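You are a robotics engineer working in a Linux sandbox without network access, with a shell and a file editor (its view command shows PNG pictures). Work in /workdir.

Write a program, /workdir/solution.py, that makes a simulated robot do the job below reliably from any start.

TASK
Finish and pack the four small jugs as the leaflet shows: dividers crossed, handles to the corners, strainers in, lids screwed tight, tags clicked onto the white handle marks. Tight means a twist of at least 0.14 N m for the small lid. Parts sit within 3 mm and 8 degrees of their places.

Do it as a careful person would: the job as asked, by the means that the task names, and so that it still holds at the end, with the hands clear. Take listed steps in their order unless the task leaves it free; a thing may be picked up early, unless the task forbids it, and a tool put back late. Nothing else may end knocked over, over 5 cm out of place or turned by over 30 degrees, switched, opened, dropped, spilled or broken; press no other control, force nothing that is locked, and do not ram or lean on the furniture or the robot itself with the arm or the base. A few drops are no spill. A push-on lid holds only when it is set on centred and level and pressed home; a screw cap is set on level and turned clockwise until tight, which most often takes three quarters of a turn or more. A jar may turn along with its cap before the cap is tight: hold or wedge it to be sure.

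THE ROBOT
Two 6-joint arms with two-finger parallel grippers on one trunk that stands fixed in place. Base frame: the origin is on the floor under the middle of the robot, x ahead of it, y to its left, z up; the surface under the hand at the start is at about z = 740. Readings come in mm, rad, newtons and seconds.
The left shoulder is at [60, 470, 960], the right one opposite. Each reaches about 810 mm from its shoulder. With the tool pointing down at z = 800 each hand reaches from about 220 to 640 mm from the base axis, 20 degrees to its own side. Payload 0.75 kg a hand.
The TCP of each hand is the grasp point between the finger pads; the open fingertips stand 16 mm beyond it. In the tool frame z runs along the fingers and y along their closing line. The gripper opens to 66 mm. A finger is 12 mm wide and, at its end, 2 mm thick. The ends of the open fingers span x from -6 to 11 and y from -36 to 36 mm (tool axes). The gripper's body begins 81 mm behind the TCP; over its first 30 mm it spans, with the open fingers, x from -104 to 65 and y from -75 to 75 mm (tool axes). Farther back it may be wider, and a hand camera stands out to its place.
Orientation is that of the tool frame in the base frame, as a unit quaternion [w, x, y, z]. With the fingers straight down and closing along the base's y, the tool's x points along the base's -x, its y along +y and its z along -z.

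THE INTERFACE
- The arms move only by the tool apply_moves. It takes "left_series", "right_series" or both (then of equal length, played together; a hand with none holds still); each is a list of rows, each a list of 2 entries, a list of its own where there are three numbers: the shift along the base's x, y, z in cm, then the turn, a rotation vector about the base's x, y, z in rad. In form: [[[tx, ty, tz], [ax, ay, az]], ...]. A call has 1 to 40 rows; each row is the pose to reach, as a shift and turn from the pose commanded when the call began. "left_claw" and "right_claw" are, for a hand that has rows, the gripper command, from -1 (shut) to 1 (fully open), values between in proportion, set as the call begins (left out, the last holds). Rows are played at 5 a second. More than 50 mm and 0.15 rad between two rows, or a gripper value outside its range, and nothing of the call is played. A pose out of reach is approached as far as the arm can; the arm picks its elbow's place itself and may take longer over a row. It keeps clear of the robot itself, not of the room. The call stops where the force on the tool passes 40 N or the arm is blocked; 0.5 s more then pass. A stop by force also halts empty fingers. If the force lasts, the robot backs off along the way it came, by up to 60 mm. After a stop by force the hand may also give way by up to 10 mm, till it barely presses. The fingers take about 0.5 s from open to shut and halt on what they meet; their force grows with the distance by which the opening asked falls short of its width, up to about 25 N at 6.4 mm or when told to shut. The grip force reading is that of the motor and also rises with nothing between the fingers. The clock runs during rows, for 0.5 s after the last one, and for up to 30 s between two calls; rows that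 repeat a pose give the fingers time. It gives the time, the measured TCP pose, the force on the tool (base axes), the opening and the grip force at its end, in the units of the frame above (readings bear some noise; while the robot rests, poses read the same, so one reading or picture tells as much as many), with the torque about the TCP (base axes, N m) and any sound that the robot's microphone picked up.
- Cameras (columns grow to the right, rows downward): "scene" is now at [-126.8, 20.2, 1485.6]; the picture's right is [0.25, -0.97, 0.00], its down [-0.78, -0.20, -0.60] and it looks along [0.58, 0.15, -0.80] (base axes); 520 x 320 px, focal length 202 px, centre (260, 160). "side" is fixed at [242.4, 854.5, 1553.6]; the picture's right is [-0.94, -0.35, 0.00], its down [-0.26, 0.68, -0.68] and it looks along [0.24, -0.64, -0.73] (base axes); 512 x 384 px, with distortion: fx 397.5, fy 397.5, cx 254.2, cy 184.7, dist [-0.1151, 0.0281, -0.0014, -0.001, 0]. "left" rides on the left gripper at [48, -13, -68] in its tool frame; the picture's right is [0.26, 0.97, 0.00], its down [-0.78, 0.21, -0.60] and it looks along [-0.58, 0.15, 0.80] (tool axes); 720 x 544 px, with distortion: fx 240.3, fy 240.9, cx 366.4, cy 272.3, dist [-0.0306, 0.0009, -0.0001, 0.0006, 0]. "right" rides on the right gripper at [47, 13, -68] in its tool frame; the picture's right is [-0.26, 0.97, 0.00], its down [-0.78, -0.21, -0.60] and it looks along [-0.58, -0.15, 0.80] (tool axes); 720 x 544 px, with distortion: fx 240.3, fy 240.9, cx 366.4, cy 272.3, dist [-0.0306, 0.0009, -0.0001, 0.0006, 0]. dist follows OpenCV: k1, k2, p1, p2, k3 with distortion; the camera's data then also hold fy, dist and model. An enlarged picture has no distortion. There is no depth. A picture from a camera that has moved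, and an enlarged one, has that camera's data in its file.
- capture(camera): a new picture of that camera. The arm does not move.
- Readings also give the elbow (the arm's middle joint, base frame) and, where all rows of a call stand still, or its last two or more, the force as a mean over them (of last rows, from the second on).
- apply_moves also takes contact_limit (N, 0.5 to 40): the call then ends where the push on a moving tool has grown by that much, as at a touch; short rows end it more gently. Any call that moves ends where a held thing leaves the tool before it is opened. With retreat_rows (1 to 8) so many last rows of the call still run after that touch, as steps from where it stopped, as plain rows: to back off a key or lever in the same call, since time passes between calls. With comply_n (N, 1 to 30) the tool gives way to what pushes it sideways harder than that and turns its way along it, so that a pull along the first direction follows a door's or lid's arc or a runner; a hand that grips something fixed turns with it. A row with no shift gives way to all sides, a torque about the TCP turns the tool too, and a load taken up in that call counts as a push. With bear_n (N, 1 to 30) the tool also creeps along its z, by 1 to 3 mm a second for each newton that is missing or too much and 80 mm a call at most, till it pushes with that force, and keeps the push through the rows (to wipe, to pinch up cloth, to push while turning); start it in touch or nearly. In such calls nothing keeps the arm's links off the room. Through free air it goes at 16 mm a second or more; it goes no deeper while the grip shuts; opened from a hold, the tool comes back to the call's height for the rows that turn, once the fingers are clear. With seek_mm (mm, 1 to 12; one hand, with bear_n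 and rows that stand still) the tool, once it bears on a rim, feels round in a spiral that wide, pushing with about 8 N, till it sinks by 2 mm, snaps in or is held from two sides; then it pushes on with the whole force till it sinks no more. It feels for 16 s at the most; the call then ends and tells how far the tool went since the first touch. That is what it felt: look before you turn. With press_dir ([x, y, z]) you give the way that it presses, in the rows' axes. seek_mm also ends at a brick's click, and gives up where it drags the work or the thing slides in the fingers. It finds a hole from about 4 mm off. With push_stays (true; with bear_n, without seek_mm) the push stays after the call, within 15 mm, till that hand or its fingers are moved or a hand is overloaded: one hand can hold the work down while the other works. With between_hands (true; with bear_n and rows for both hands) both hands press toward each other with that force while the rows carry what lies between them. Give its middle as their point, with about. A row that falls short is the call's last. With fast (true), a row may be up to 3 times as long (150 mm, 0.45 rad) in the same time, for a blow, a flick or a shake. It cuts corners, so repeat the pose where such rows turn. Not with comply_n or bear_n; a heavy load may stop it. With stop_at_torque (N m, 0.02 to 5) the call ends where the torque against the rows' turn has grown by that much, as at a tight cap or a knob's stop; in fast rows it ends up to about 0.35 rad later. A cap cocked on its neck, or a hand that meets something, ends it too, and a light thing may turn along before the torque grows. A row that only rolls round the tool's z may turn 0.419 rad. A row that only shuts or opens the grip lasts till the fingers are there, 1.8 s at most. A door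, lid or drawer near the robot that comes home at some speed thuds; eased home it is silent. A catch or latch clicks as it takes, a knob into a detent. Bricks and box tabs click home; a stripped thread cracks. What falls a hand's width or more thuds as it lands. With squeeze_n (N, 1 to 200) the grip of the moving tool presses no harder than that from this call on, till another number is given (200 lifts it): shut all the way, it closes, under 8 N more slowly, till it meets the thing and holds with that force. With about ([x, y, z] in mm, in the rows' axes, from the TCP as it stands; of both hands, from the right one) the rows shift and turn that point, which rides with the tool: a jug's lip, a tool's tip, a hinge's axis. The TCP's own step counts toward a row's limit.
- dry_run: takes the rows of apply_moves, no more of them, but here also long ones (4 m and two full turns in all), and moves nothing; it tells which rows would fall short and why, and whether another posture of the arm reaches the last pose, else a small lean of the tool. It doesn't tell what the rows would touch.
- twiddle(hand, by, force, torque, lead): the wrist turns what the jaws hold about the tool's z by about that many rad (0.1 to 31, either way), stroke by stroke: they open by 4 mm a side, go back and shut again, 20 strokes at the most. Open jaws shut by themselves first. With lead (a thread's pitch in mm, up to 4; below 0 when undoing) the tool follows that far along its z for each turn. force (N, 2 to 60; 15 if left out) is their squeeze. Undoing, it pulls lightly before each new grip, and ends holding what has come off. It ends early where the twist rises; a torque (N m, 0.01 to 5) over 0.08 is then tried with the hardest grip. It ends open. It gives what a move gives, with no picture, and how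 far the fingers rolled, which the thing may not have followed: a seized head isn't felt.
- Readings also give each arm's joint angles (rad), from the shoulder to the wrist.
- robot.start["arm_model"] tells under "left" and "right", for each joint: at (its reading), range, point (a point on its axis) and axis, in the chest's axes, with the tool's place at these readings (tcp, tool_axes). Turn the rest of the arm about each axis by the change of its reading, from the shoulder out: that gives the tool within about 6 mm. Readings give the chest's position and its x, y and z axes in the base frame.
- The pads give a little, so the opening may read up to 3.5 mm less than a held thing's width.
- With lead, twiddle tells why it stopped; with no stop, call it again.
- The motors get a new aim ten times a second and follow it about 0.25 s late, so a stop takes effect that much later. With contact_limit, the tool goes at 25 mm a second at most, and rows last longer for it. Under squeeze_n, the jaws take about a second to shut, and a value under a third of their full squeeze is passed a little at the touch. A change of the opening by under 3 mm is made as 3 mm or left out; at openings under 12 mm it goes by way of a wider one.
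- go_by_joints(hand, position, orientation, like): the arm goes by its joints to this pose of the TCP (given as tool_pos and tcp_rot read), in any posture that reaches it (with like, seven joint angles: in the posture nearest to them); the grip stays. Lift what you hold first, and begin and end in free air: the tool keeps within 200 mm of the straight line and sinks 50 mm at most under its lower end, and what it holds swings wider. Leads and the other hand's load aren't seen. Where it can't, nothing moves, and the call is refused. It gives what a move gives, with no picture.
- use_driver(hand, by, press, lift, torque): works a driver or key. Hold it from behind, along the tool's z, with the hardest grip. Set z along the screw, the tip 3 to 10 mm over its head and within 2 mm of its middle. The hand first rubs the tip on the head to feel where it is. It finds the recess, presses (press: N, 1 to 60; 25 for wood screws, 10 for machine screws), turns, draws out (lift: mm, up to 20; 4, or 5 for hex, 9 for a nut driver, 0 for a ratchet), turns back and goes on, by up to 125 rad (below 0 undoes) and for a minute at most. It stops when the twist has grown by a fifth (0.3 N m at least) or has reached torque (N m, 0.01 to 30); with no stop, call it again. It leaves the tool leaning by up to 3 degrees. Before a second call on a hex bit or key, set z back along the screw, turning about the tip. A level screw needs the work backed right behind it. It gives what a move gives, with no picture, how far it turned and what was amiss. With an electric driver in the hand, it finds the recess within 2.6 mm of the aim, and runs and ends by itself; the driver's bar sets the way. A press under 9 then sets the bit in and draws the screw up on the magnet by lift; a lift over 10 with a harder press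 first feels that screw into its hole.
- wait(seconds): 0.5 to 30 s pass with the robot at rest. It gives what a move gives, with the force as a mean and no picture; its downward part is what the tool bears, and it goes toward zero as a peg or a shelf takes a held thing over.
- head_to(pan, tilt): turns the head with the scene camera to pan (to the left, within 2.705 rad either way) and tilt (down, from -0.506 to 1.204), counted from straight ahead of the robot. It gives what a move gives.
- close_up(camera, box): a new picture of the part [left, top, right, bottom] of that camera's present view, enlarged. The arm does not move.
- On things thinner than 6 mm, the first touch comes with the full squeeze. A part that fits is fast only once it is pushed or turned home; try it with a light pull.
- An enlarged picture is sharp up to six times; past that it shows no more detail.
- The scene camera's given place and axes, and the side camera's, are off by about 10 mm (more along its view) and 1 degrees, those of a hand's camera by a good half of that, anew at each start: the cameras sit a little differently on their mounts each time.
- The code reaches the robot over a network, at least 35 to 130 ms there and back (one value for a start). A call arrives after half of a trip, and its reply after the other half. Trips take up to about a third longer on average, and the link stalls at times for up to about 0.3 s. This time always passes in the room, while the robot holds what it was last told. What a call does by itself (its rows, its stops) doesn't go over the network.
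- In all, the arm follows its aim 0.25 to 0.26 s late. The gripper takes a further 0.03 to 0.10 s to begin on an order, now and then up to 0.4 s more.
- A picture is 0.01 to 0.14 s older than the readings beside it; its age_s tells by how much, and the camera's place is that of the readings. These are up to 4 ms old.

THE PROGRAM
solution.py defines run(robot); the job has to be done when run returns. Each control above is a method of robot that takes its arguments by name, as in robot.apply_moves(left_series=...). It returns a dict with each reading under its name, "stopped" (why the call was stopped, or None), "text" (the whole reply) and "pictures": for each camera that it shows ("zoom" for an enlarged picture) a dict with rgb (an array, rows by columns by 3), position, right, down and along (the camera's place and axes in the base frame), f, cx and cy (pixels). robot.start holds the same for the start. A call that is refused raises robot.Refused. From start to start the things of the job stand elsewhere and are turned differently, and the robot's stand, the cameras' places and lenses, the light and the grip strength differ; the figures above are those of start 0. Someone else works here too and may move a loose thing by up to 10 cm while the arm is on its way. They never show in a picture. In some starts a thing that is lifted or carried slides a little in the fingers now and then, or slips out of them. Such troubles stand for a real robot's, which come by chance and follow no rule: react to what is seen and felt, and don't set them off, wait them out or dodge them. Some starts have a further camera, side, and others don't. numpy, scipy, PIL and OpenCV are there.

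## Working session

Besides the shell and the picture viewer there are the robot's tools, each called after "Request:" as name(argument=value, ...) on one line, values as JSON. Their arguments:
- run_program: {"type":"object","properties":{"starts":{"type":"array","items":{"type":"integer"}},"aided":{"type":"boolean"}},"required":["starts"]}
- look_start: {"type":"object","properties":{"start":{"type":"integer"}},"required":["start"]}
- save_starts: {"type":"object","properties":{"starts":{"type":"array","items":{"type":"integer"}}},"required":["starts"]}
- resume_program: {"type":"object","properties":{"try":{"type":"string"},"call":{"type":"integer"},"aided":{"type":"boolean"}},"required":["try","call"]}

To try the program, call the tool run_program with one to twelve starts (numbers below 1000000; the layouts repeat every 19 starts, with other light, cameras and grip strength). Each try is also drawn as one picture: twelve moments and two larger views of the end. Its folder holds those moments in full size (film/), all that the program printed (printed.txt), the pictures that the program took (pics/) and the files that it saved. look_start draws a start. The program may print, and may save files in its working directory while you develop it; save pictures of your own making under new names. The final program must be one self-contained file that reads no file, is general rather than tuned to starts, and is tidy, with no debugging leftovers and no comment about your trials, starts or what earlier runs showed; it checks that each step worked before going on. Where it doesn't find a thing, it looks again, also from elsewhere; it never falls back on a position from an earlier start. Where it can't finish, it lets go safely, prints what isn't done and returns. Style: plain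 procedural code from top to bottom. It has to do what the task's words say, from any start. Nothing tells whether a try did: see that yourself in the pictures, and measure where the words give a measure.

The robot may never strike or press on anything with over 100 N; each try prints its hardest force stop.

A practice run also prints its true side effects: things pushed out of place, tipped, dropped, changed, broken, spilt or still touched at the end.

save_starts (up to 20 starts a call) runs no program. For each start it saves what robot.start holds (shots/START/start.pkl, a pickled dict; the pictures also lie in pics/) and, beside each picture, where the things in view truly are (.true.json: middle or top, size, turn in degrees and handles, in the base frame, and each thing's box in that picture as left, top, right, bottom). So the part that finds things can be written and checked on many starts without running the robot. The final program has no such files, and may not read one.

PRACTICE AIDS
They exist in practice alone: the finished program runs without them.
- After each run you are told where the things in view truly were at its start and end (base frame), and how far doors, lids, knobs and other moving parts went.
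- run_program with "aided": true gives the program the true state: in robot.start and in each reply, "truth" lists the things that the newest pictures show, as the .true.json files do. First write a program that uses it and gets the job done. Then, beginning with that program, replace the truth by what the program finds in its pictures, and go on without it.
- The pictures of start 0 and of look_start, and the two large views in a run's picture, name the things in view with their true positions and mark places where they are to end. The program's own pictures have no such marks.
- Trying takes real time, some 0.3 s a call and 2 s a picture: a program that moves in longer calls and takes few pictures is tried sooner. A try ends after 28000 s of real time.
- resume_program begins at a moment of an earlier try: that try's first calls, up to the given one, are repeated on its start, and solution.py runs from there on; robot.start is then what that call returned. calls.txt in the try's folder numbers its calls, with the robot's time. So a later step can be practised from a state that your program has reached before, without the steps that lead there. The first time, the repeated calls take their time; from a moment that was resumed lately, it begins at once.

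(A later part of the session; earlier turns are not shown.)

```bash
cd /workdir && grep -h RESULT runs/038_start0/log.txt runs/037_start0/log.txt runs/03[0-4]_start0/log.txt | cut -c1-150; grep -h -E "match (lid|jug)" runs/038_start0/log.txt | grep -E " 90[0-9]\.| 74[5-7]\." | sed 's/  */ /g' | cut -c1-120 | head -40
```

```text
731.2 RESULT [ -0.32   0.61 159.48  -0.     0.     0.04] jug [-4.16  3.6  -0.12  0.   -0.   -6.5 ]
897.3 RESULT [ -0.44   0.62 159.87   0.     0.    -1.17] jug [ 1.12  0.39  0.14 -0.   -0.   -3.61]
1025.0 RESULT [ -0.36   0.62 159.34   0.     0.     0.96] jug [-1.19  0.05 -0.32 -0.   -0.   -3.23]
664.2 match jug [537.25 244.83 746.63] -135.89 0.21 by [ 0.27 -0.94 0.36 -0.19 -0.08 -0.01] found 0.86 0.86
696.2 match lid [538.32 241.12 907.73] 51.63 0.01 by [ 1.07 -3.71 -0.42 -0.01 0. 5.06] found 0.90 0.88
697.7 match lid [538.07 241.07 907.71] 51.82 0.01 by [-0.25 -0.05 -0.02 -0.01 0. 0.19] found 0.91 0.91
731.2 match lid [533.62 248.92 906.06] -142.38 0.01 by [-3.63 4.09 -0.57 0. -0.01 1.34] found 0.83 0.82
731.2 match jug [533.94 248.31 746.57] -142.42 0.17 by [-3.3 3.49 -0.05 -0.16 -0.06 -6.54] found 0.80 0.81
731.2 match jug [533.9 248.39 746.53] -142.42 0.14 by [-0.29 0.4 0.06 -0.13 -0.04 0.11] found 0.76 0.79
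739.0 match jug [533.89 248.09 746.74] -142.91 0.07 by [-0.01 -0.31 0.22 -0.07 0.03 -0.48] found 0.69 0.69
740.9 match jug [533.99 247.67 746.81] -143.10 0.12 by [ 0.1 -0.41 0.06 -0.12 0. -0.2 ] found 0.74 0.75
758.9 match jug [537.55 244.27 746.68] -135.28 0.09 by [-0.31 0.25 0.23 -0.08 0.02 0.46] found 0.72 0.71
826.3 match jug [429.23 139.95 746.72] 43.79 0.17 by [ 0.28 -0.04 0.51 -0.16 -0.06 -0.73] found 0.81 0.82
856.9 match lid [429.22 140.04 907.94] -134.41 0.01 by [-0.01 0.09 -0.28 -0.01 -0. 0.1 ] found 0.86 0.86
858.5 match lid [429.27 140.04 907.87] -134.15 0.01 by [ 0.05 0. -0.08 -0.01 -0. 0.26] found 0.82 0.83
897.3 match lid [429.77 139.52 906.46] 39.22 0.01 by [ 0.54 -0.43 -0.26 0.01 -0. 0.04] found 0.78 0.76
897.3 match jug [430.22 138.9 746.58] 40.39 0.12 by [ 0.99 -1.05 -0.13 -0.11 -0.05 -3.4 ] found 0.77 0.75
897.3 match jug [430.18 138.88 746.78] 40.23 0.12 by [ 0.2 -0.28 -0.17 -0.12 -0. -0.02] found 0.80 0.76
961.0 match jug [430.33 246.59 746.15] -46.09 0.08 by [ 0.12 0.24 0.06 -0.07 -0.05 0.1 ] found 0.88 0.88
992.0 match lid [427.98 247.73 907.82] 164.57 0.01 by [-2.35 1.14 -0.09 -0.01 -0. 1.8 ] found 0.84 0.83
994.0 match lid [427.8 247.64 907.77] 164.14 0.01 by [-0.18 -0.09 -0.04 -0.01 -0.01 -0.42] found 0.82 0.82
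1025.0 match lid [429.46 247.02 905.83] -48.41 0.01 by [-0.88 0.43 -0.32 0.01 -0. 0.89] found 0.92 0.92
1025.0 match jug [429.81 246.4 746.49] -49.37 0.20 by [-0.52 -0.19 0.34 -0.18 -0.08 -3.28] found 0.79 0.78
1025.0 match jug [429.79 246.29 746.59] -49.37 0.20 by [-0.02 0.02 0.34 -0.19 -0.07 -0.05] found 0.82 0.79
1048.5 match jug [429.43 246.53 746.31] -49.35 0.11 by [-0.36 0.23 -0.28 -0.11 -0.01 0.01] found 0.76 0.74
1053.4 match jug [429.28 247.02 746.03] -49.42 0.06 by [-0.15 0.49 -0.28 -0.06 -0.02 -0.07] found 0.75 0.74
1063.8 match jug [429.28 247.02 746.03] -49.42 0.00 by [0. 0. 0. 0. 0. 0.] found 0.00 0.30
1072.0 match jug [429.28 247.02 746.03] -49.42 0.00 by [0. 0. 0. 0. 0. 0.] found 0.00 0.16
1072.0 match jug [428.57 247.28 746.12] -49.36 0.00 by [0. 0. 0. 0. 0. 0.] found 0.00 0.17
1080.1 match jug [428.57 247.28 746.12] -49.36 0.00 by [0. 0. 0. 0. 0. 0.] found 0.00 0.17
1080.1 match jug [428.71 247.2 746.31] -49.36 0.00 by [0. 0. 0. 0. 0. 0.] found 0.00 0.24
```

```bash
cd /workdir; ls; wc -l src/*; cat src/78_tags.py
```

```text
dev
lg.sh
lg2.sh
lp.sh
lt.sh
mk.py
mont.py
pics
runs
shots
solution.py
src
start0
sv.py
tr.py
  366 src/10_arm.py
  149 src/20_camera.py
  251 src/30_edges.py
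  164 src/40_shapes.py
   68 src/45_find.py
   52 src/50_calibrate.py
  112 src/55_space.py
  158 src/58_locate.py
  202 src/60_grasp.py
   84 src/65_relay.py
  107 src/68_carton.py
   63 src/70_dividers.py
   33 src/72_jugs.py
   43 src/74_strainers.py
  116 src/76_lids.py
   98 src/78_tags.py
   78 src/90_job.py
 2144 total


# ---------------------------------------------------------------- tags

TAG_PLACE = shift(MARK[0], 0, MARK[2] + CLIP)
ASTRIDE = 7.0                   # below this height over its place, both legs of a tag's clip are beside the bar


def push_down(hand, pose, newtons):
    """Pushes the held tag down in short, corrected steps till it snaps or that force is felt; gives the height left."""
    arm, tag = world[hand], world[hand]["held"]
    top, bands = tag["grasp"][:3, 3], (arm["bias"].copy(), arm["way"].copy())
    for _ in range(16):
        height = (tag["pose"] - pose)[2, 3]
        servo(hand, holding(hand, shift(z=height - (4.0 if force(hand)[2] < 8 else 2.8)) @ pose), top, 1.5)
        trace("PUSH", force(hand), (inverse(pose) @ tag["pose"])[:3, 3], world["snapped"])  # DBG
        if world["snapped"] or force(hand)[2] > newtons or height < -7:
            break
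    arm["bias"], arm["way"] = bands
    bear(hand, tool(hand), -2 * UP, top)
    return (tag["pose"] - pose)[2, 3]


def hang(hand, tag, support, local):
    """Hangs the held tag astride the rail or a jug's handle; its disc goes down beside that first, clear of the lid."""
    on_jug = support["kind"] == "jug"

    def posed(height, aside):
        return support["pose"] @ local @ shift(-max(0, aside) * on_jug, -aside, height)

    hover(hand, lambda: posed(TAG_RISE, 9), support)
    world["snapped"] = False
    for lean_on in (1.0, 2.0, 0.2, 3.0):
        if lower(hand, holding(hand, posed(28, 7)), step=18) > 6:
            break
        if not (check_hold(hand) and spot(hand, support)):
            raise Trouble("the tag or the %s is not to be seen" % support["kind"])
        legs = carry(tag["grasp"], (0, 0, -14))
        servo(hand, holding(hand, posed(22, 1)), legs)
        settle(hand, holding(hand, posed(17, -lean_on)), 0.9, legs, 4)
        look(hand, bounds(tag, tag["pose"], 10))  # DBG
        if push_down(hand, posed(0, -0.5 * lean_on), 20 if on_jug else 9) < ASTRIDE or world["snapped"]:
            return
        look(hand, bounds(tag, tag["pose"], 10))  # DBG
        go(hand, holding(hand, posed(30, 4)), 8)
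    raise Trouble("a tag does not go on the %s" % support["kind"])


def hang_on_jug():
    """Hangs the handiest loose tag on one of the jugs that have none."""
    bare = [jug for jug in things("jug") if part_of(jug, "tag") is None]
    draw_carton_near()
    tag, goal = fetch("tag", lambda: [jug["pose"] @ TAG_PLACE @ shift(z=12) for jug in bare], TAG_RISE - 12)
    jug = min(bare, key=lambda jug: np.linalg.norm((jug["pose"] @ TAG_PLACE - goal)[:3, 3]))
    hang("left", tag, jug, TAG_PLACE)
    tag["on"], tag["fast"] = jug, world["snapped"]
    return tag


def off_mark(tag):
    """Measures where a tag that rests on a handle is in its jug's frame, from the mark."""
    jug = tag["on"]
    view = look("left", bounds(jug, jug["pose"], 0)[1::2])
    top = tag["pose"][2, 3] - (jug["pose"] @ TAG_PLACE)[2, 3]
    put(view, tag, shift(z=-top) @ pose_in(view, tag))
    put(view, tag, nudged(pose_in(view, tag), fit([view], tag, (3, 3, 0.7, 3, 3, 3), 3.5)[0]))
    seen = nudged(jug["pose"], fit([view], jug, (2, 2, 0.8, 1, 1, 2), 3.5)[0])
    trace("MARK", (inverse(seen @ TAG_PLACE) @ tag["pose"])[:3, 3], float(top), between(jug["pose"], seen))  # DBG
    return (inverse(seen @ TAG_PLACE) @ tag["pose"])[:3, 3]


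def slide_home(tag):
    """Slides a tag that has not snapped along the handle to the mark, and pushes it down again."""
    if not holder(tag):
        pick("left", tag, lambda: best_grasp("left", tag, tag["pose"], [tag["pose"]], 20))
    for newtons in (21, 22, 23, 23):
        off = off_mark(tag)
        mark = tag["pose"] @ shift(-off[0])
        settle("left", holding("left", mark), 1.0, tag["grasp"][:3, 3], 4)
        push_down("left", mark, newtons)
        tag["fast"] = world["snapped"]
        if tag["fast"]:
            return
    raise Trouble("a tag does not click")


def put_tag():
    tag = next((tag for tag in things("tag") if tag["on"] and not tag["fast"]), None) or hang_on_jug()
    if not tag["fast"]:
        slide_home(tag)
    jug = tag["on"]
    off_mark(tag)  # DBG
    let_go("left", WIDTHS["tag"][1], 50)
    tag["pose"] = jug["pose"] @ TAG_PLACE
    in_place("left", jug)
    seen = spot("left", tag)
    trace("RESULT", (inverse(jug["pose"] @ TAG_PLACE) @ tag["pose"])[:3, 3], float(seen), "jug", between(place_of(jug), jug["pose"]), "TRUE", true_tag(tag))  # DBG
    tag["pose"] = jug["pose"] @ TAG_PLACE
```

```bash
cd /workdir; cat src/10_arm.py src/58_locate.py
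```

```text
"""Packs four small jugs into their display carton as the leaflet shows.

Lengths are in mm, poses are 4 x 4 matrices in the base frame, and angles are in
degrees except for joint angles, which are in rad.
"""
import itertools

import cv2
import numpy as np
from scipy.spatial import ConvexHull, cKDTree
from scipy.spatial.transform import Rotation

TABLE = 740.0
HANDS = ("left", "right")
UP = np.array([0.0, 0.0, 1.0])

# Everything that is known at present: the robot, its last reply, the arms and the things.
world = {}


class Trouble(Exception):
    """A step did not work."""


# ---------------------------------------------------------------- poses

def shift(x=0.0, y=0.0, z=0.0):
    pose = np.eye(4)
    pose[:3, 3] = x, y, z
    return pose


def turn(axis, degrees):
    """A turn about the axis "x", "y" or "z"."""
    i, j = {"x": (1, 2), "y": (2, 0), "z": (0, 1)}[axis]
    c, s = np.cos(np.radians(degrees)), np.sin(np.radians(degrees))
    pose = np.eye(4)
    pose[i, i], pose[i, j], pose[j, i], pose[j, j] = c, -s, s, c
    return pose


def twist(six):
    """The pose of a shift (mm) and a rotation vector (degrees)."""
    pose = shift(*six[:3])
    pose[:3, :3] = cv2.Rodrigues(np.radians(np.asarray(six[3:], float)))[0]
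    return pose


def untwist(pose):
    return np.r_[pose[:3, 3], np.degrees(Rotation.from_matrix(pose[:3, :3]).as_rotvec())]


def inverse(pose):
    back = np.eye(4)
    back[:3, :3] = pose[:3, :3].T
    back[:3, 3] = -pose[:3, :3].T @ pose[:3, 3]
    return back


def carry(pose, points):
    return np.asarray(points, float) @ pose[:3, :3].T + pose[:3, 3]


def nudged(pose, six):
    """The pose shifted and turned about its own origin, along the base's axes."""
    out = pose.copy()
    out[:3, :3] = twist(six)[:3, :3] @ pose[:3, :3]
    out[:3, 3] += six[:3]
    return out


def between(start, end):
    """The nudge that takes one pose to another."""
    angle = Rotation.from_matrix(end[:3, :3] @ start[:3, :3].T).as_rotvec()
    return np.r_[end[:3, 3] - start[:3, 3], np.degrees(angle)]


def standing(x, y, z, yaw):
    return shift(x, y, z) @ turn("z", yaw)


def yaw_of(pose):
    return np.degrees(np.arctan2(pose[1, 0], pose[0, 0]))


def tilt_of(pose):
    return np.degrees(np.arccos(min(1.0, abs(pose[2, 2]))))


def wrapped(degrees, period=360.0):
    return (degrees + period / 2) % period - period / 2


def unit(vectors):
    return vectors / np.maximum(np.linalg.norm(vectors, axis=-1, keepdims=True), 1e-9)


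def pointing(point, yaw, lean=0.0, toward=0.0):
    """A tool pose: fingers down, turned by yaw, then leaning toward a compass heading."""
    return (shift(*point) @ turn("z", toward) @ turn("y", -lean) @ turn("z", yaw - toward)
            @ turn("y", 180))


# ---------------------------------------------------------------- kinematics

UPPER_ARM = np.array([59.6, 0.0, 300.0])
FOREARM, HAND_LENGTH = 300.0, 199.7
JOINT_SIGNS = {"left": np.array([-1, 1, 1, -1, 1, -1]), "right": np.ones(6)}
CAMERA_SEAT = {"left": (47.55, -12.55, -67.5), "right": (47.55, 12.55, -67.5)}
JOINT_LOW = np.radians([-170, -100, 27, -100, 12, -170])
JOINT_HIGH = np.radians([170, 67, 170, 100, 122, 170])


def chain(hand, joints):
    """A point on each joint's axis, the axes, and the tool's pose."""
    links = (None, None, UPPER_ARM, (0, 0, FOREARM), None, None)
    frame = shift(*world[hand]["shoulder"])
    points, axes = [], []
    for axis, link, angle in zip("zyyzyz", links, np.degrees(joints)):
        if link is not None:
            frame = frame @ shift(*link)
        frame = frame @ turn(axis, angle)
        points.append(frame[:3, 3])
        axes.append(frame[:3, "xyz".index(axis)])
    return np.array(points), np.array(axes), frame @ shift(z=HAND_LENGTH)


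def jacobian(hand, joints, point):
    """Shift of a point that rides on the tool, and the tool's turn (rad), for each joint."""
    points, axes, _ = chain(hand, joints)
    return np.r_[np.cross(axes, point - points).T, axes.T]


def joints_for(hand, pose):
    """The joint angles of a tool pose; out of reach, the arm is stretched toward it."""
    wrist = pose[:3, 3] - HAND_LENGTH * pose[:3, 2] - world[hand]["shoulder"]
    upper, crank = np.linalg.norm(UPPER_ARM), np.arctan2(UPPER_ARM[0], UPPER_ARM[2])
    cosine = (wrist @ wrist - upper ** 2 - FOREARM ** 2) / (2 * upper * FOREARM)
    bend = np.arccos(np.clip(cosine, -1, 1))
    heading = np.arctan2(wrist[1], wrist[0])
    lift = (np.arctan2(np.hypot(*wrist[:2]), wrist[2])
            - np.arctan2(FOREARM * np.sin(bend), upper + FOREARM * np.cos(bend)))
    rest = (turn("z", np.degrees(heading)) @ turn("y", np.degrees(lift + bend))).T @ pose
    return np.array([heading, lift - crank, bend + crank, np.arctan2(rest[1, 2], rest[0, 2]),
                     np.arccos(np.clip(rest[2, 2], -1, 1)), np.arctan2(rest[2, 1], -rest[2, 0])])


def leeway(hand, pose):
    """How far (degrees) the tightest joint is from its limit; below zero, out of reach."""
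    joints = joints_for(hand, pose)
    return np.degrees(min((joints - JOINT_LOW).min(), (JOINT_HIGH - joints).min()))


def bearing(hand, point):
    away = np.asarray(point[:2]) - world[hand]["shoulder"][:2]
    return np.degrees(np.arctan2(away[1], away[0]))


def read_pose(hand):
    reply = world["reply"]
    pose = shift(*reply[hand + "_tool_pos"])
    pose[:3, :3] = Rotation.from_quat(np.roll(reply[hand + "_tcp_rot"], -1)).as_matrix()
    return pose


def read_joints(hand):
    """The joint readings, blended with the finer reading of the tool's place."""
    joints = np.array(world["reply"][hand + "_joint angles"])[[0, 1, 3, 4, 5, 6]] * JOINT_SIGNS[hand]
    pose = chain(hand, joints)[2]
    miss = between(pose, read_pose(hand))
    weight = np.array([4, 4, 4, 800, 800, 800])
    slope = jacobian(hand, joints, pose[:3, 3]) * weight[:, None]
    pull = slope.T @ (np.r_[miss[:3], np.radians(miss[3:])] * weight)
    return joints + np.linalg.solve(slope.T @ slope + 1e6 * np.eye(6), pull)


def joints_now(hand):
    return read_joints(hand) + world[hand]["zero"]


def tool(hand):
    """Where the tool truly is."""
    return chain(hand, joints_now(hand))[2]


def gap(hand):
    return world["reply"][hand + "_finger_gap"]


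def force(hand):
    return np.array(world["reply"][hand + "_ft_force"])


def set_up(robot):
    world.clear()
    world.update(robot=robot, reply=robot.start, things=[], snapped=False)
    for hand in HANDS:
        shoulder = np.add(robot.start["arm_model"][hand]["point"][1], robot.start["chest position"])
        arm = world[hand] = {"shoulder": np.round(shoulder), "zero": np.zeros(6), "bias": np.zeros(6),
                             "way": np.zeros(6), "level": 0.0, "held": None, "aim": read_pose(hand)}
        camera = given_pose(robot.start["pictures"][hand])
        arm["mount"] = inverse(tool(hand)) @ camera
        arm["mount"][:3, 3] = CAMERA_SEAT[hand]
        arm["given mount"], arm["lens"] = arm["mount"], lens_of(robot.start["pictures"][hand])
        arm["given offset"] = shift(*(carry(tool(hand), CAMERA_SEAT[hand]) - camera[:3, 3]))


# ---------------------------------------------------------------- motion

def friction(hand, joints):
    """The middle and half width (rad) of the band in which each joint rests off its command."""
    points, axes, pose = chain(hand, joints)
    out = np.cross(axes[1], UP)
    masses = 0.83 * points[2] + 0.57 * points[3] + 0.6 * carry(pose, (-15, 0, -90))
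    load = 9.81e-3 * (masses - 2.0 * points[1]) @ out
    middle = np.radians([0, 0.18 * load, 0.3, 0, 0.1, 0]) + world[hand]["bias"]
    return middle, np.radians([0.09, 0.05 + 0.11 * abs(load), 0.35, 0.1, 0.1, 0.05])


def command(hand, joints, way):
    """The commanded pose that brings the joints to these angles; way: where in its band each one is."""
    middle, half = friction(hand, joints)
    return chain(hand, joints - world[hand]["zero"] - middle + half * way)[2]


def learn(hand, moved):
    """Sets the friction bands to what the readings show; moved: each joint's last move."""
    arm = world[hand]
    middle, half = friction(hand, joints_now(hand))
    lag = read_joints(hand) - joints_for(hand, arm["aim"])
    arm["way"] = np.where(np.abs(moved) > np.radians(0.12), np.sign(moved), np.clip((middle - lag) / half, -1, 1))
    arm["bias"] += lag - middle + half * arm["way"]


def play(hand, aims, **options):
    """Sends commanded poses to the robot as rows."""
    arm = world[hand]
    rows = []
    for aim in aims:
        step = between(arm["aim"], aim)
        rows.append([list(step[:3] / 10), list(np.radians(step[3:]))])
    if "claw" in options:
        options[hand + "_claw"] = options.pop("claw")
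    world["reply"] = world["robot"].apply_moves(**{hand + "_series": rows}, **options)
    arm["aim"] = aims[-1]
    world["snapped"] = world["snapped"] or "snap" in world["reply"]["text"]
    if arm["held"]:
        relocate(arm["held"], tool(hand) @ arm["held"]["grasp"])
    trace("play", hand, len(rows), options)  # DBG
    if world["reply"]["stopped"]:
        arm["aim"] = read_pose(hand)
        arm["way"], arm["bias"] = np.zeros(6), np.zeros(6)
    return world["reply"]["stopped"]


def drive(hand, aims, **options):
    """Plays commanded poses in calls of allowed rows; gives the reason if it was stopped."""
    last, rows = world[hand]["aim"], []
    for aim in aims:
        step = between(last, aim)
        count = int(max(np.linalg.norm(step[:3]) / 48, np.linalg.norm(step[3:]) / 8.3)) + 1
        rows += [nudged(last, step * k / count) for k in range(1, count + 1)]
        last = aim
    for _ in range(len(rows)):
        far = [np.linalg.norm(between(world[hand]["aim"], row)[3:]) > 160 for row in rows[:40]]
        count = far.index(True) if any(far) else len(far)
        stopped = play(hand, rows[:count], **options)
        rows = rows[count:]
        if stopped or not rows:
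            return stopped


def follow(hand, poses, **options):
    """Takes the tool through free air along poses, with commands that make up for weight and friction."""
    last, way, aims = joints_now(hand), world[hand]["way"], []
    run = np.zeros(6)
    for pose in poses:
        joints = joints_for(hand, pose)
        if joints[2] < np.radians(18):
            raise Trouble("a place is out of the %s hand's reach" % hand)
        run = np.where((joints - last) * run >= 0, run, 0) + joints - last
        way = np.clip(way + (joints - last) / np.radians(0.25), -1, 1)
        aims.append(command(hand, joints, way))
        last = joints
    stopped = drive(hand, aims + aims[-1:], **options)
    if stopped:
        raise Trouble("the %s arm was stopped: %s" % (hand, stopped))
    learn(hand, run * (np.abs(run) > np.radians(0.7)))


def line(start, end, step=25.0):
    """Tool poses along the straight way between two poses."""
    way = between(start, end)
    count = int(max(np.linalg.norm(way[:3]) / step, np.linalg.norm(way[3:]) / min(7, step / 2))) + 1
    return [nudged(start, way * k / count) for k in range(1, count + 1)]


def arc(hand, start, end):
    """Tool poses between two poses: the wrist goes straight, and the tool turns about the vertical."""
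    joints = np.degrees(joints_for(hand, end) - joints_for(hand, start))
    whole = end[:3, :3] @ start[:3, :3].T
    yaw = np.degrees(np.arctan2(whole[1, 0] - whole[0, 1], whole[0, 0] + whole[1, 1]))
    yaw = joints[0] - joints[5] + wrapped(yaw - joints[0] + joints[5])
    lean = between(start, turn("z", -yaw) @ end)[3:]
    first, last = (carry(pose, (0, 0, -HAND_LENGTH)) for pose in (start, end))
    count = int(max(np.linalg.norm(last - first) / 30, (abs(yaw) + np.linalg.norm(lean)) / 7)) + 1
    poses = []
    for share in np.linspace(0, 1, count + 1)[1:]:
        pose = turn("z", share * yaw) @ nudged(start, np.r_[0, 0, 0, share * lean])
        pose[:3, 3] = first + share * (last - first) + HAND_LENGTH * pose[:3, 2]
        poses.append(pose)
    return poses


def go(hand, pose, step=25.0, **options):
    follow(hand, line(tool(hand), pose, step), **options)


def servo(hand, pose, point=(0, 0, 0), level=5.0):
    """One fine step toward a pose.

    The wrist stands in for small reversals of the shoulder and elbow, if the level is then off by no more than so many mm.
    """
    arm, joints = world[hand], joints_now(hand)
    change = exact = joints_for(hand, pose) - joints
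    slope = jacobian(hand, joints, carry(pose, point)) * np.array([1, 1, 0.25, 50, 50, 50])[:, None]
    free, wanted = np.ones(6, bool), slope @ change
    for _ in range(2):
        free &= ~((change * arm["way"] < 0) & (np.abs(change) < np.radians([0, 0.7, 0.9, 0, 0, 0])))
        change = np.zeros(6)
        change[free] = np.linalg.lstsq(slope[:, free], wanted, rcond=None)[0]
    if abs(slope[2] @ (change - exact)) > 0.25 * level:
        change = exact
    change *= np.abs(change) > np.radians(0.02)
    way = np.where(change * arm["way"] < 0.4 * np.abs(change), 0.4 * np.sign(change), arm["way"])
    aim = command(hand, joints + change, way)
    stopped = drive(hand, line(arm["aim"], aim, 8) + [aim])
    if stopped:
        raise Trouble("the %s arm was stopped: %s" % (hand, stopped))
    if np.linalg.norm(force(hand)) > 32:
        arm["way"], arm["bias"] = np.zeros(6), np.zeros(6)
        drive(hand, [command(hand, joints_now(hand), arm["way"])])
        raise Trouble("the %s hand presses on something" % hand)
    learn(hand, joints_now(hand) - joints)
    miss = between(tool(hand) @ shift(*point), pose @ shift(*point))  # DBG
    trace("servo", "miss", miss, "asked", np.degrees(change), "got", np.degrees(joints_now(hand) - joints), "way", arm["way"])  # DBG


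def settle(hand, pose, within=0.7, point=(0, 0, 0), tries=8, level=4.0):
    """Corrects the arm till a point of the tool is within so many mm, sideways and in level, of where the pose has it."""
    for _ in range(tries):
        now = tool(hand) @ shift(*point)
        miss = between(now, pose @ shift(*point))
        if np.hypot(*miss[:2]) < within and abs(miss[2]) < level and np.linalg.norm(miss[3:]) < 1.5:
            return True
        if force(hand)[2] > 12:
            break
        share = 0.7 if np.hypot(*miss[:2]) < 2.5 else 0.9
        servo(hand, nudged(now, share * miss) @ shift(*-np.array(point)), point, 0.9 * level)
    return False


def grip(hand, opening, **options):
    """Sets the fingers to an opening (mm) while the arm holds still."""
    play(hand, [world[hand]["aim"]] * 4, claw=np.clip(opening / 33 - 1, -1, 1), **options)
    return gap(hand)


# ---------------------------------------------------------------- keeping track of the things

ROUND = np.arange(0, 360, 10)
# For each kind: how many there are, the turns that are searched, and the least score of a find.
STOCK = {"carton": (1, np.arange(-45, 45, 1), 0.3), "divider": (1, np.arange(-180, 0, 1), 0.3),
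         "cross divider": (1, np.arange(-180, 0, 1), 0.3), "jug": (4, ROUND, 0.28), "lid": (4, ROUND, 0.25),
         "strainer": (4, (0,), 0.4), "rail": (1, np.arange(-110, -70, 1), 0.3), "tag": (4, (-90,), 0.22)}
WORKTOP = np.array([(260, -400), (780, 740)])
LOOKOUTS = {"left": ((420, 560, 1060, 20, 5, 20), (560, 560, 1060, 0, 12, 0), (480, 330, 1080, -30, 10, -30),
                     (380, 120, 1020, -50, 15, -50)),
            "right": ((380, -280, 960, 10, 0, 0), (400, -60, 960, 50, 8, 50), (560, -240, 980, 20, 12, 20),
                      (560, -110, 980, 40, 20, 40))}


def relocate(thing, pose):
    """Gives a thing a new pose; what rests on it goes along."""
    change = pose @ inverse(thing["pose"])
    for other in world["things"]:
        if rests_on(other, thing):
            other["pose"] = twist(untwist(change @ other["pose"]))


def unclaimed(found, kind, but=None):
    """Those of the candidates that are good enough, and not where another thing of the sort is known to be."""
    sort = ("divider", "cross divider") if "divider" in kind else (kind,)
    taken = [thing["pose"][:2, 3] for thing in things(*sort) if thing is not but]
    return [pose for pose, score in found
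            if score > STOCK[kind][2] and all(np.linalg.norm(pose[:2, 3] - place) > 25 for place in taken)]


def refine(views, thing):
    """Fits a standing thing to the views that show it best."""
    def shown(view):
        return len(drawn(view, thing, thing["pose"])) / np.linalg.norm(view["pose"][:3, 3] - thing["pose"][:3, 3])

    views = sorted(views, key=shown)[-5:]
    pose = nudged(thing["pose"], fit(views, thing, (3, 3, 3, 0.1, 0.1, 3), 4)[0])
    thing["pose"] = standing(*pose[:3, 3], yaw_of(pose))


def take_stock(views):
    """Finds all things of the job; where some are missing, it looks again from elsewhere."""
    for attempt in range(3):
        for kind, (count, yaws, _) in STOCK.items():
            area = WORKTOP
            if kind == "tag":
                area = [rail["pose"][:2, 3] + ((-20, -140), (20, 140)) for rail in things("rail")]
                area = area[0] if area else None
            if len(things(kind)) < count and area is not None:
                found = candidates(views, kind, TABLE + TOPS[kind][1], *area, yaws)
                trace("found", kind, *["(%d %d %d: %.2f)" % (p[0, 3], p[1, 3], yaw_of(p), s) for p, s in found[:count + 2]])  # DBG
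                for pose in unclaimed(found, kind)[:count - len(things(kind))]:
                    thing = {"kind": kind, "pose": pose, "on": None}
                    world["things"].append(thing)
                    refine(views, thing)
        missing = [kind for kind in STOCK if len(things(kind)) < STOCK[kind][0]]
        if not missing:
            return
        views = []
        for hand in HANDS:
            for place in LOOKOUTS[hand]:
                lookout = within_reach(hand, pointing(place[:3], *place[3:]), 50 * attempt)
                follow(hand, arc(hand, tool(hand), lookout))
                views.append(look(hand))
            follow(hand, arc(hand, tool(hand), REST[hand]))
    raise Trouble("not found: " + ", ".join(missing))


def bounds(thing, pose, margin):
    dots = LOAD_DOTS[thing["kind"]]
    return carry(pose, list(itertools.product(*zip(dots.min(0) - margin, dots.max(0) + margin))))


def holder(thing):
    return next((hand for hand in HANDS if world[hand]["held"] is thing), None)


def put(view, thing, pose):
    """Notes where a view shows a thing."""
    hand = holder(thing)
    if hand:
        thing["grasp"] = inverse(view["tools"][hand]) @ pose
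    relocate(thing, pose)


def match(view, thing, reach, yaws):
    """Moves a thing to where a view shows it within reach (mm); gives the share of its outline found, or 0."""
    before, held = pose_in(view, thing), holder(thing)
    pose, best = before, 0.0
    searches = [(1.0, 0, ()), (0.92, reach, yaws)] + [(0.84, 2, ROUND)] * (thing["kind"] in ("jug", "lid") and not held)
    for enough, area, turns in searches:
        if best > enough:
            break
        put(view, thing, pose if turns is ROUND else before)
        if area:
            put(view, thing, nudged(thing["pose"], search([view], thing, area, turns, 1.5 if area > 4 else 1.0)[0]))
        nudge, _, found = fit([view], thing, (2, 2, 2, 3, 3, 3) if held else (3, 3, 0.8, 0.15, 0.15, 3), 2.5)
        if found > max(best + 0.03, 0.45):
            pose, best = nudged(thing["pose"], nudge), found
    trace("match", thing["kind"], pose[:3, 3], float(yaw_of(pose)), float(tilt_of(pose)), "by", between(before, pose), "found", float(best), float(found))  # DBG
    put(view, thing, pose if held else standing(*pose[:3, 3], yaw_of(pose)))
    return best


def spot(hand, thing, reach=8.0):
    """Takes a close look at a standing thing; tells whether it is near where it was thought to be."""
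    yaws = {"jug": range(-16, 17, 4), "lid": range(-12, 13, 6), "strainer": (0,), "tag": (0,)}
    view = look(hand, bounds(thing, thing["pose"], reach))
    return match(view, thing, reach, yaws.get(thing["kind"], (-1.5, -0.7, 0, 0.7, 1.5)))


def find_again(hand, thing):
    """Searches for a thing that has been moved, first from here and then from other places."""
    kind, place = thing["kind"], thing["pose"][:3, 3].copy()
    z = TABLE + TOPS[kind][1]
    for k in range(6):
        if k:
            heading = bearing(hand, place) + (0, 0, 40, -40, 0, 60)[k]
            above = (place[0], place[1], max(z + TOPS[kind][0] + 130 + 15 * k, 960))
            travel(hand, clear_above(hand, pointing(above, heading, 10, heading)))
        view = look(hand)
        found = candidates([view], kind, z, place[:2] - 130 - 25 * k, place[:2] + 130 + 25 * k, STOCK[kind][1])
        trace("found", kind, *["(%d %d %d: %.2f)" % (p[0, 3], p[1, 3], yaw_of(p), s) for p, s in found[:5]])  # DBG
        before = thing["pose"]
        for pose in unclaimed(found, kind, thing)[:2]:
            relocate(thing, pose)
            if match(view, thing, 4, (0,)):
                return
            relocate(thing, before)
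    raise Trouble("a %s is not to be found" % kind)


def in_place(hand, thing, within=3.0):
    """Looks for a thing; tells whether it was within so many mm of where it was thought to be."""
    before = thing["pose"]
    if not spot(hand, thing):
        if holder(thing):
            raise Trouble("the %s is not in the hand" % thing["kind"])
        if thing["on"] is None:
            find_again(hand, thing)
        elif in_place(hand, thing["on"]) and not spot(hand, thing, 16):
            raise Trouble("a %s is not where it was put" % thing["kind"])
    change = between(before, thing["pose"])
    return np.linalg.norm(change[:2]) < within and abs(change[5]) < 2.5 * within


def check_hold(hand):
    """Measures how the held thing sits in the fingers."""
    thing = world[hand]["held"]
    view = look(hand, bounds(thing, tool(hand) @ thing["grasp"], 5))
    for _ in range(2):
        pose = pose_in(view, thing)
        nudge, _, found = fit([view], thing, (2, 2, 2, 3, 3, 3), 3.5)
        put(view, thing, nudged(pose, nudge))
    trace("hold", thing["kind"], "pose", thing["pose"][:3, 3], float(yaw_of(thing["pose"])), "tilt", float(tilt_of(thing["pose"])), "found", float(found))  # DBG
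    return found > 0.4
```

```bash
cd /workdir; cat src/60_grasp.py src/65_relay.py
```

```text
# ---------------------------------------------------------------- choosing grasps

# For each kind, its width between the fingers and the opening with which they come.
WIDTHS = {"carton": (4, 24), "divider": (3, 22), "cross divider": (3, 22), "jug": (59, 66), "lid": (59, 66),
          "strainer": (42.4, 56), "tag": (20, 34)}
HOVER = 55.0
GIVE = np.radians([0.3, 0.25, 0.3, 1.3, 0.3, 0])        # of each joint, for a load of 1 N m


def pinch(point, yaw, lean, depth, x):
    """The tool's pose that has a point between the pads, so far behind the tips and at the tool's x."""
    return pointing(point, yaw, lean, yaw) @ shift(-x, 0, depth - TIP)


def grasps(kind):
    """The tool's poses for holding a kind, in its frame, each with a cost."""
    leans = (0, 8, -8, 16, -16, 24, 32)
    if "divider" in kind:
        flap = 1 if kind == "divider" else -1
        spots = [((x * end, 0, CARD_HEIGHT - 8), 0, x / 30) for x in (28, 50, 75, 98) for end in (1, -1)]
        spots += [((end * (CARD_LENGTH - CARD_HALF), end * flap * 17, CARD_HEIGHT - 8), 90, 4) for end in (1, -1)]
        depth = 12
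    elif kind == "carton":
        middle, leans, depth = (INNER + OUTER) / 2, (0, 12, -12), 12
        spots = [((-middle, y, WALL_TOP - 8), 90, 0) for y in range(-90, 91, 30)]
        spots += [((x, middle, WALL_TOP - 8), 0, 0) for x in range(-90, 91, 30)]
    elif kind == "jug":
        spots, depth = [((0, 0, RIM - 10), yaw, abs(yaw) / 20) for yaw in (0, 15, -15, 30, -30)], 12
    elif kind == "lid":
        spots, depth = [((0, 0, CAP_LOW + 7.5), yaw, abs(yaw) / 40) for yaw in (0, 25, -25, 50, -50)], 3.5
    elif kind == "strainer":
        spots, depth = [((0, 0, STRAINER_TOP - 1), yaw, 0) for yaw in range(0, 180, 30)], 5
    else:
        spots, depth = [((0, 0, -5), 0, 0)], 4
    return [(pinch(point, yaw + flip, lean, depth, 0 if kind == "lid" and not lean else PAD), cost + abs(lean) / 10)
            for point, yaw, cost in spots for flip in (0, 180) for lean in leans]


def reach_cost(hand, pose, rise):
    """How awkward a pose is for the arm, also when raised; infinite where it is out of reach."""
    spare = min(leeway(hand, pose), leeway(hand, shift(z=rise) @ pose))
    return np.inf if spare < 0 else max(0, 16 - spare) / 6


def room_cost(hand, pose, opening, tree):
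    free = min(clearance(tree, hand_dots(hand, shift(z=z) @ pose, opening)) for z in (0, 25))
    return np.inf if free < 3.5 else max(0, 14 - free) / 3


def best_grasp(hand, thing, start, goals, rise, extra=lambda grasp: 0):
    """The cheapest way for a hand to take a thing from a pose to one of the goals: cost, grasp and goal.

    rise: from how high above it the goal is approached; extra: a grasp's further cost.
    The cost is infinite where there is no way.
    """
    width, opening = WIDTHS[thing["kind"]]
    tree = obstacles(hand, thing, *[lid for lid in things("lid") if lid["on"] is thing])
    options, best = [], (np.inf, None, None)
    for grasp, cost in grasps(thing["kind"]):
        cost += reach_cost(hand, start @ grasp, 35) + extra(grasp)
        if cost < np.inf:
            ends = sorted((reach_cost(hand, goal @ grasp, rise), k) for k, goal in enumerate(goals))
            options.append((cost, grasp, ends))
    for cost, grasp, ends in sorted(options, key=lambda option: option[0] + option[2][0][0]):
        if cost + ends[0][0] >= best[0]:
            break
        cost += room_cost(hand, start @ grasp, opening, tree)
        for end, k in ends:
            if cost + end < best[0]:
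                total = cost + end + room_cost(hand, goals[k] @ grasp, min(opening, width + 8), tree)
                best = min(best, (total, grasp, goals[k]), key=lambda option: option[0])
    return best


# ---------------------------------------------------------------- picking up and setting down

def above(hand, pose, height):
    return within_reach(hand, shift(z=height) @ pose)


def bear(hand, pose, push, point=(0, 0, 0)):
    """Aims the tool at a pose, and strains its soft joints so that a point of it pushes with about that force (N)."""
    joints = joints_for(hand, pose)
    strain = GIVE * (jacobian(hand, joints, carry(pose, point))[:3].T @ push) / 1000
    world[hand]["way"] = np.zeros(6)
    aim = command(hand, joints + strain, np.zeros(6))
    return drive(hand, line(world[hand]["aim"], aim, 8) + [aim])


def held_up(hand):
    """Whether the tool stays where it is under a light push downward."""
    start, joints = tool(hand)[2, 3], joints_now(hand)
    for _ in range(3):
        if force(hand)[2] > 8:
            break
        play(hand, [shift(z=-3) @ world[hand]["aim"]] * 2)
        if start - tool(hand)[2, 3] > 1.5:
            learn(hand, joints_now(hand) - joints)
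            return False
    return True


def lower(hand, pose, point=(0, 0, 0), step=10.0, beyond=0.0):
    """Goes down to a pose, or so many mm beyond, in corrected steps; gives the height that is left.

    Where it is held up, the arm eases off and stays.
    """
    arm = world[hand]
    for _ in range(30):
        height, bands = tool(hand)[2, 3] - pose[2, 3], (arm["bias"].copy(), arm["way"].copy())
        if height + beyond < 1.5:
            break
        down = min(step, height + beyond, max(4.0, height - 1) if beyond else step)
        down = height + beyond if height + beyond - down < 3 else down
        servo(hand, shift(z=height - down) @ pose, point, max(2.0, 0.4 * down))
        if height - (tool(hand)[2, 3] - pose[2, 3]) < 0.3 * down and down > 3 and held_up(hand):
            height = tool(hand)[2, 3] - pose[2, 3]
            arm["bias"], arm["way"] = bands
            drive(hand, [command(hand, joints_now(hand), arm["way"])])
            return height
        if down < 3:
            break
    return tool(hand)[2, 3] - pose[2, 3]


def fits_grip(hand, thing):
    """Whether the fingers' opening is that of a hold on the thing."""
    return gap(hand) > 0.7 and abs(gap(hand) - WIDTHS[thing["kind"]][0] + 1.5) < 3.5


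def shut_on(hand, thing, grasp):
    """Shuts the fingers; tells whether they hold the thing."""
    grip(hand, 0)
    if not fits_grip(hand, thing):
        return False
    if holder(thing):
        world[holder(thing)]["held"] = None
    world[hand]["held"] = thing
    held = inverse(tool(hand)) @ thing["pose"]
    thing["grasp"] = shift(y=-carry(held @ grasp, (PAD, 0, TIP))[1]) @ held
    return True


def close_on(hand, thing, grasp):
    """Brings the fingers round a thing and shuts them; False if it was elsewhere or is not held."""
    opening = WIDTHS[thing["kind"]][1]
    sunk = TOPS[thing["kind"]][0] - carry(grasp, (PAD, 0, TIP))[2]
    loose, level = thing["on"] is None and not holder(thing), TABLE + TOPS[thing["kind"]][1]
    if loose and thing["kind"] == "tag":    # too small to show its height: it goes by the last thing taken
        relocate(thing, shift(z=level + world[hand]["level"] - thing["pose"][2, 3]) @ thing["pose"])
    travel(hand, above(hand, thing["pose"] @ grasp, sunk + HOVER), opening)
    if not in_place(hand, thing, 9):
        return False
    go(hand, above(hand, thing["pose"] @ grasp, sunk + 20), 15)
    if not in_place(hand, thing, 4):
        return False
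    if loose:
        world[hand]["level"] = thing["pose"][2, 3] - level
    for _ in range(3):
        servo(hand, shift(z=sunk + 10) @ thing["pose"] @ grasp)
        settle(hand, shift(z=sunk + 7) @ thing["pose"] @ grasp, 1.3)
        left = lower(hand, thing["pose"] @ grasp)
        trace("AT", thing["kind"], between(thing["pose"] @ grasp, tool(hand)))  # DBG
        if left > -(3 if thing["kind"] in ("lid", "tag") else 6):
            break
        go(hand, above(hand, thing["pose"] @ grasp, sunk + 25), 8)
    if left < 4 and shut_on(hand, thing, grasp):
        return True
    grip(hand, opening)
    go(hand, above(hand, tool(hand), sunk + HOVER), 15)
    return False


def let_go(hand, opening, rise):
    """Opens the fingers and draws them straight up."""
    thing, world[hand]["held"] = world[hand]["held"], None
    if thing:
        relocate(thing, standing(*thing["pose"][:3, 3], yaw_of(thing["pose"])))
    if grip(hand, opening) < opening - 3:
        go(hand, shift(z=6) @ tool(hand))
        grip(hand, opening)
    go(hand, above(hand, tool(hand), rise), 8)


def holding(hand, pose):
    """The tool's pose that has the held thing at a pose."""
    return pose @ inverse(world[hand]["held"]["grasp"])


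def pick(hand, thing, plan):
    """Takes a thing up with the grasp that the plan gives, and gives the plan's goal."""
    for _ in range(6):
        cost, grasp, goal = plan()
        if cost == np.inf:
            break
        trace("PICK", hand, thing["kind"], float(cost), grasp[:3, 3], "lean", float(tilt_of(grasp)), "yaw", float(yaw_of(grasp)))  # DBG
        if close_on(hand, thing, grasp):
            thing["from"] = thing["pose"] if thing["pose"][2, 3] < TABLE + TOPS[thing["kind"]][1] + 12 else thing["from"]
            return goal
    raise Trouble("the %s hand could not take a %s" % (hand, thing["kind"]))


# ---------------------------------------------------------------- bringing small parts to the left hand

HANDY = 6.0                     # the highest cost of a grasp that the left hand takes without help
TAG_RISE = 68.0                 # from so high above its place, a tag's disc passes over the rail or a handle


def stages(thing):
    """Free places that both arms reach."""
    if thing["kind"] == "tag":
        rail = things("rail")[0]["pose"]
        poses = [rail @ standing(x, 0, CLIP, yaw) for x in range(-88, -31, 14) for yaw in (0, 180)]
    else:
        poses = [standing(x, y, thing["pose"][2, 3], 0) for x in range(305, 420, 20) for y in range(-60, 41, 20)]
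    others = cKDTree(np.concatenate([carry(other["pose"], DOTS[other["kind"]]) for other in world["things"]
                                     if other is not thing and other["kind"] != "rail"]))
    free = [pose for pose in poses if others.query(carry(pose, LOAD_DOTS[thing["kind"]]))[0].min() > 14]
    return sorted(free, key=lambda pose: pose[0, 3] + 2 * abs(pose[1, 3] + 25))[:12]


def hover(hand, pose_of, support=None):
    """Carries the held thing to a pose that hangs on its hold and on its support, and looks at both there."""
    for _ in range(4):
        travel(hand, within_reach(hand, holding(hand, pose_of())))
        if not check_hold(hand):
            raise Trouble("the %s is not in the hand" % world[hand]["held"]["kind"])
        if support is None or in_place(hand, support):
            return


def set_down(hand, pose):
    """Sets the held thing down at a pose: a tag on the rail, anything else on the table."""
    thing = world[hand]["held"]
    if thing["kind"] == "tag":
        rail = things("rail")[0]
        hang(hand, thing, rail, inverse(rail["pose"]) @ pose)
    else:
        hover(hand, lambda: shift(z=35) @ pose)
        foot = thing["grasp"][:3, 3]
        settle(hand, holding(hand, shift(z=28) @ pose), 3.0, foot)
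        lower(hand, holding(hand, pose), foot)
    relocate(thing, shift(z=pose[2, 3] - thing["pose"][2, 3]) @ thing["pose"])
    let_go(hand, WIDTHS[thing["kind"]][1], 50)


def relay_plan(thing, stage):
    yaws, rise = ((0,), TAG_RISE + 20) if thing["kind"] == "tag" else (range(0, 360, 45), 35)
    return best_grasp("right", thing, thing["pose"], [stage @ turn("z", yaw) for yaw in yaws], rise)


def bring_near(thing, stage):
    """The right hand sets a thing down where the left one can take it."""
    stage = pick("right", thing, lambda: relay_plan(thing, stage))
    go("right", above("right", tool("right"), 35), 10)
    set_down("right", stage)
    in_place("right", thing)
    rest("right")


def fetch(kind, goals, rise, extra=lambda grasp: 0):
    """The left hand takes the handiest loose thing of a kind for one of the goals; gives the thing and that goal."""
    def plan(thing, start):
        return best_grasp("left", thing, start, goals(), rise, extra)

    thing = world["left"]["held"]
    if thing:
        return thing, min(goals(), key=lambda goal: reach_cost("left", holding("left", goal), rise))
    loose = sorted((one for one in things(kind) if one["on"] is None), key=lambda one: -one["pose"][1, 3])
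    cost, thing = min(((plan(one, one["pose"])[0], one) for one in loose), key=lambda option: option[0])
    trace("PLAN", kind, thing["pose"][:3, 3], float(cost))  # DBG
    if cost > HANDY:
        relays = [(plan(one, stage)[0] + 0.3 * k, one, stage) for k, one in enumerate(loose) for stage in stages(one)]
        for relayed, one, stage in sorted(relays, key=lambda option: option[0]):
            if relayed + 2 >= cost:
                break
            rest("left")
            if relay_plan(one, stage)[0] < np.inf:
                thing = one
                bring_near(thing, stage)
                break
    goal = pick("left", thing, lambda: plan(thing, thing["pose"]))
    go("left", above("left", tool("left"), 35), 10)
    return thing, goal
```

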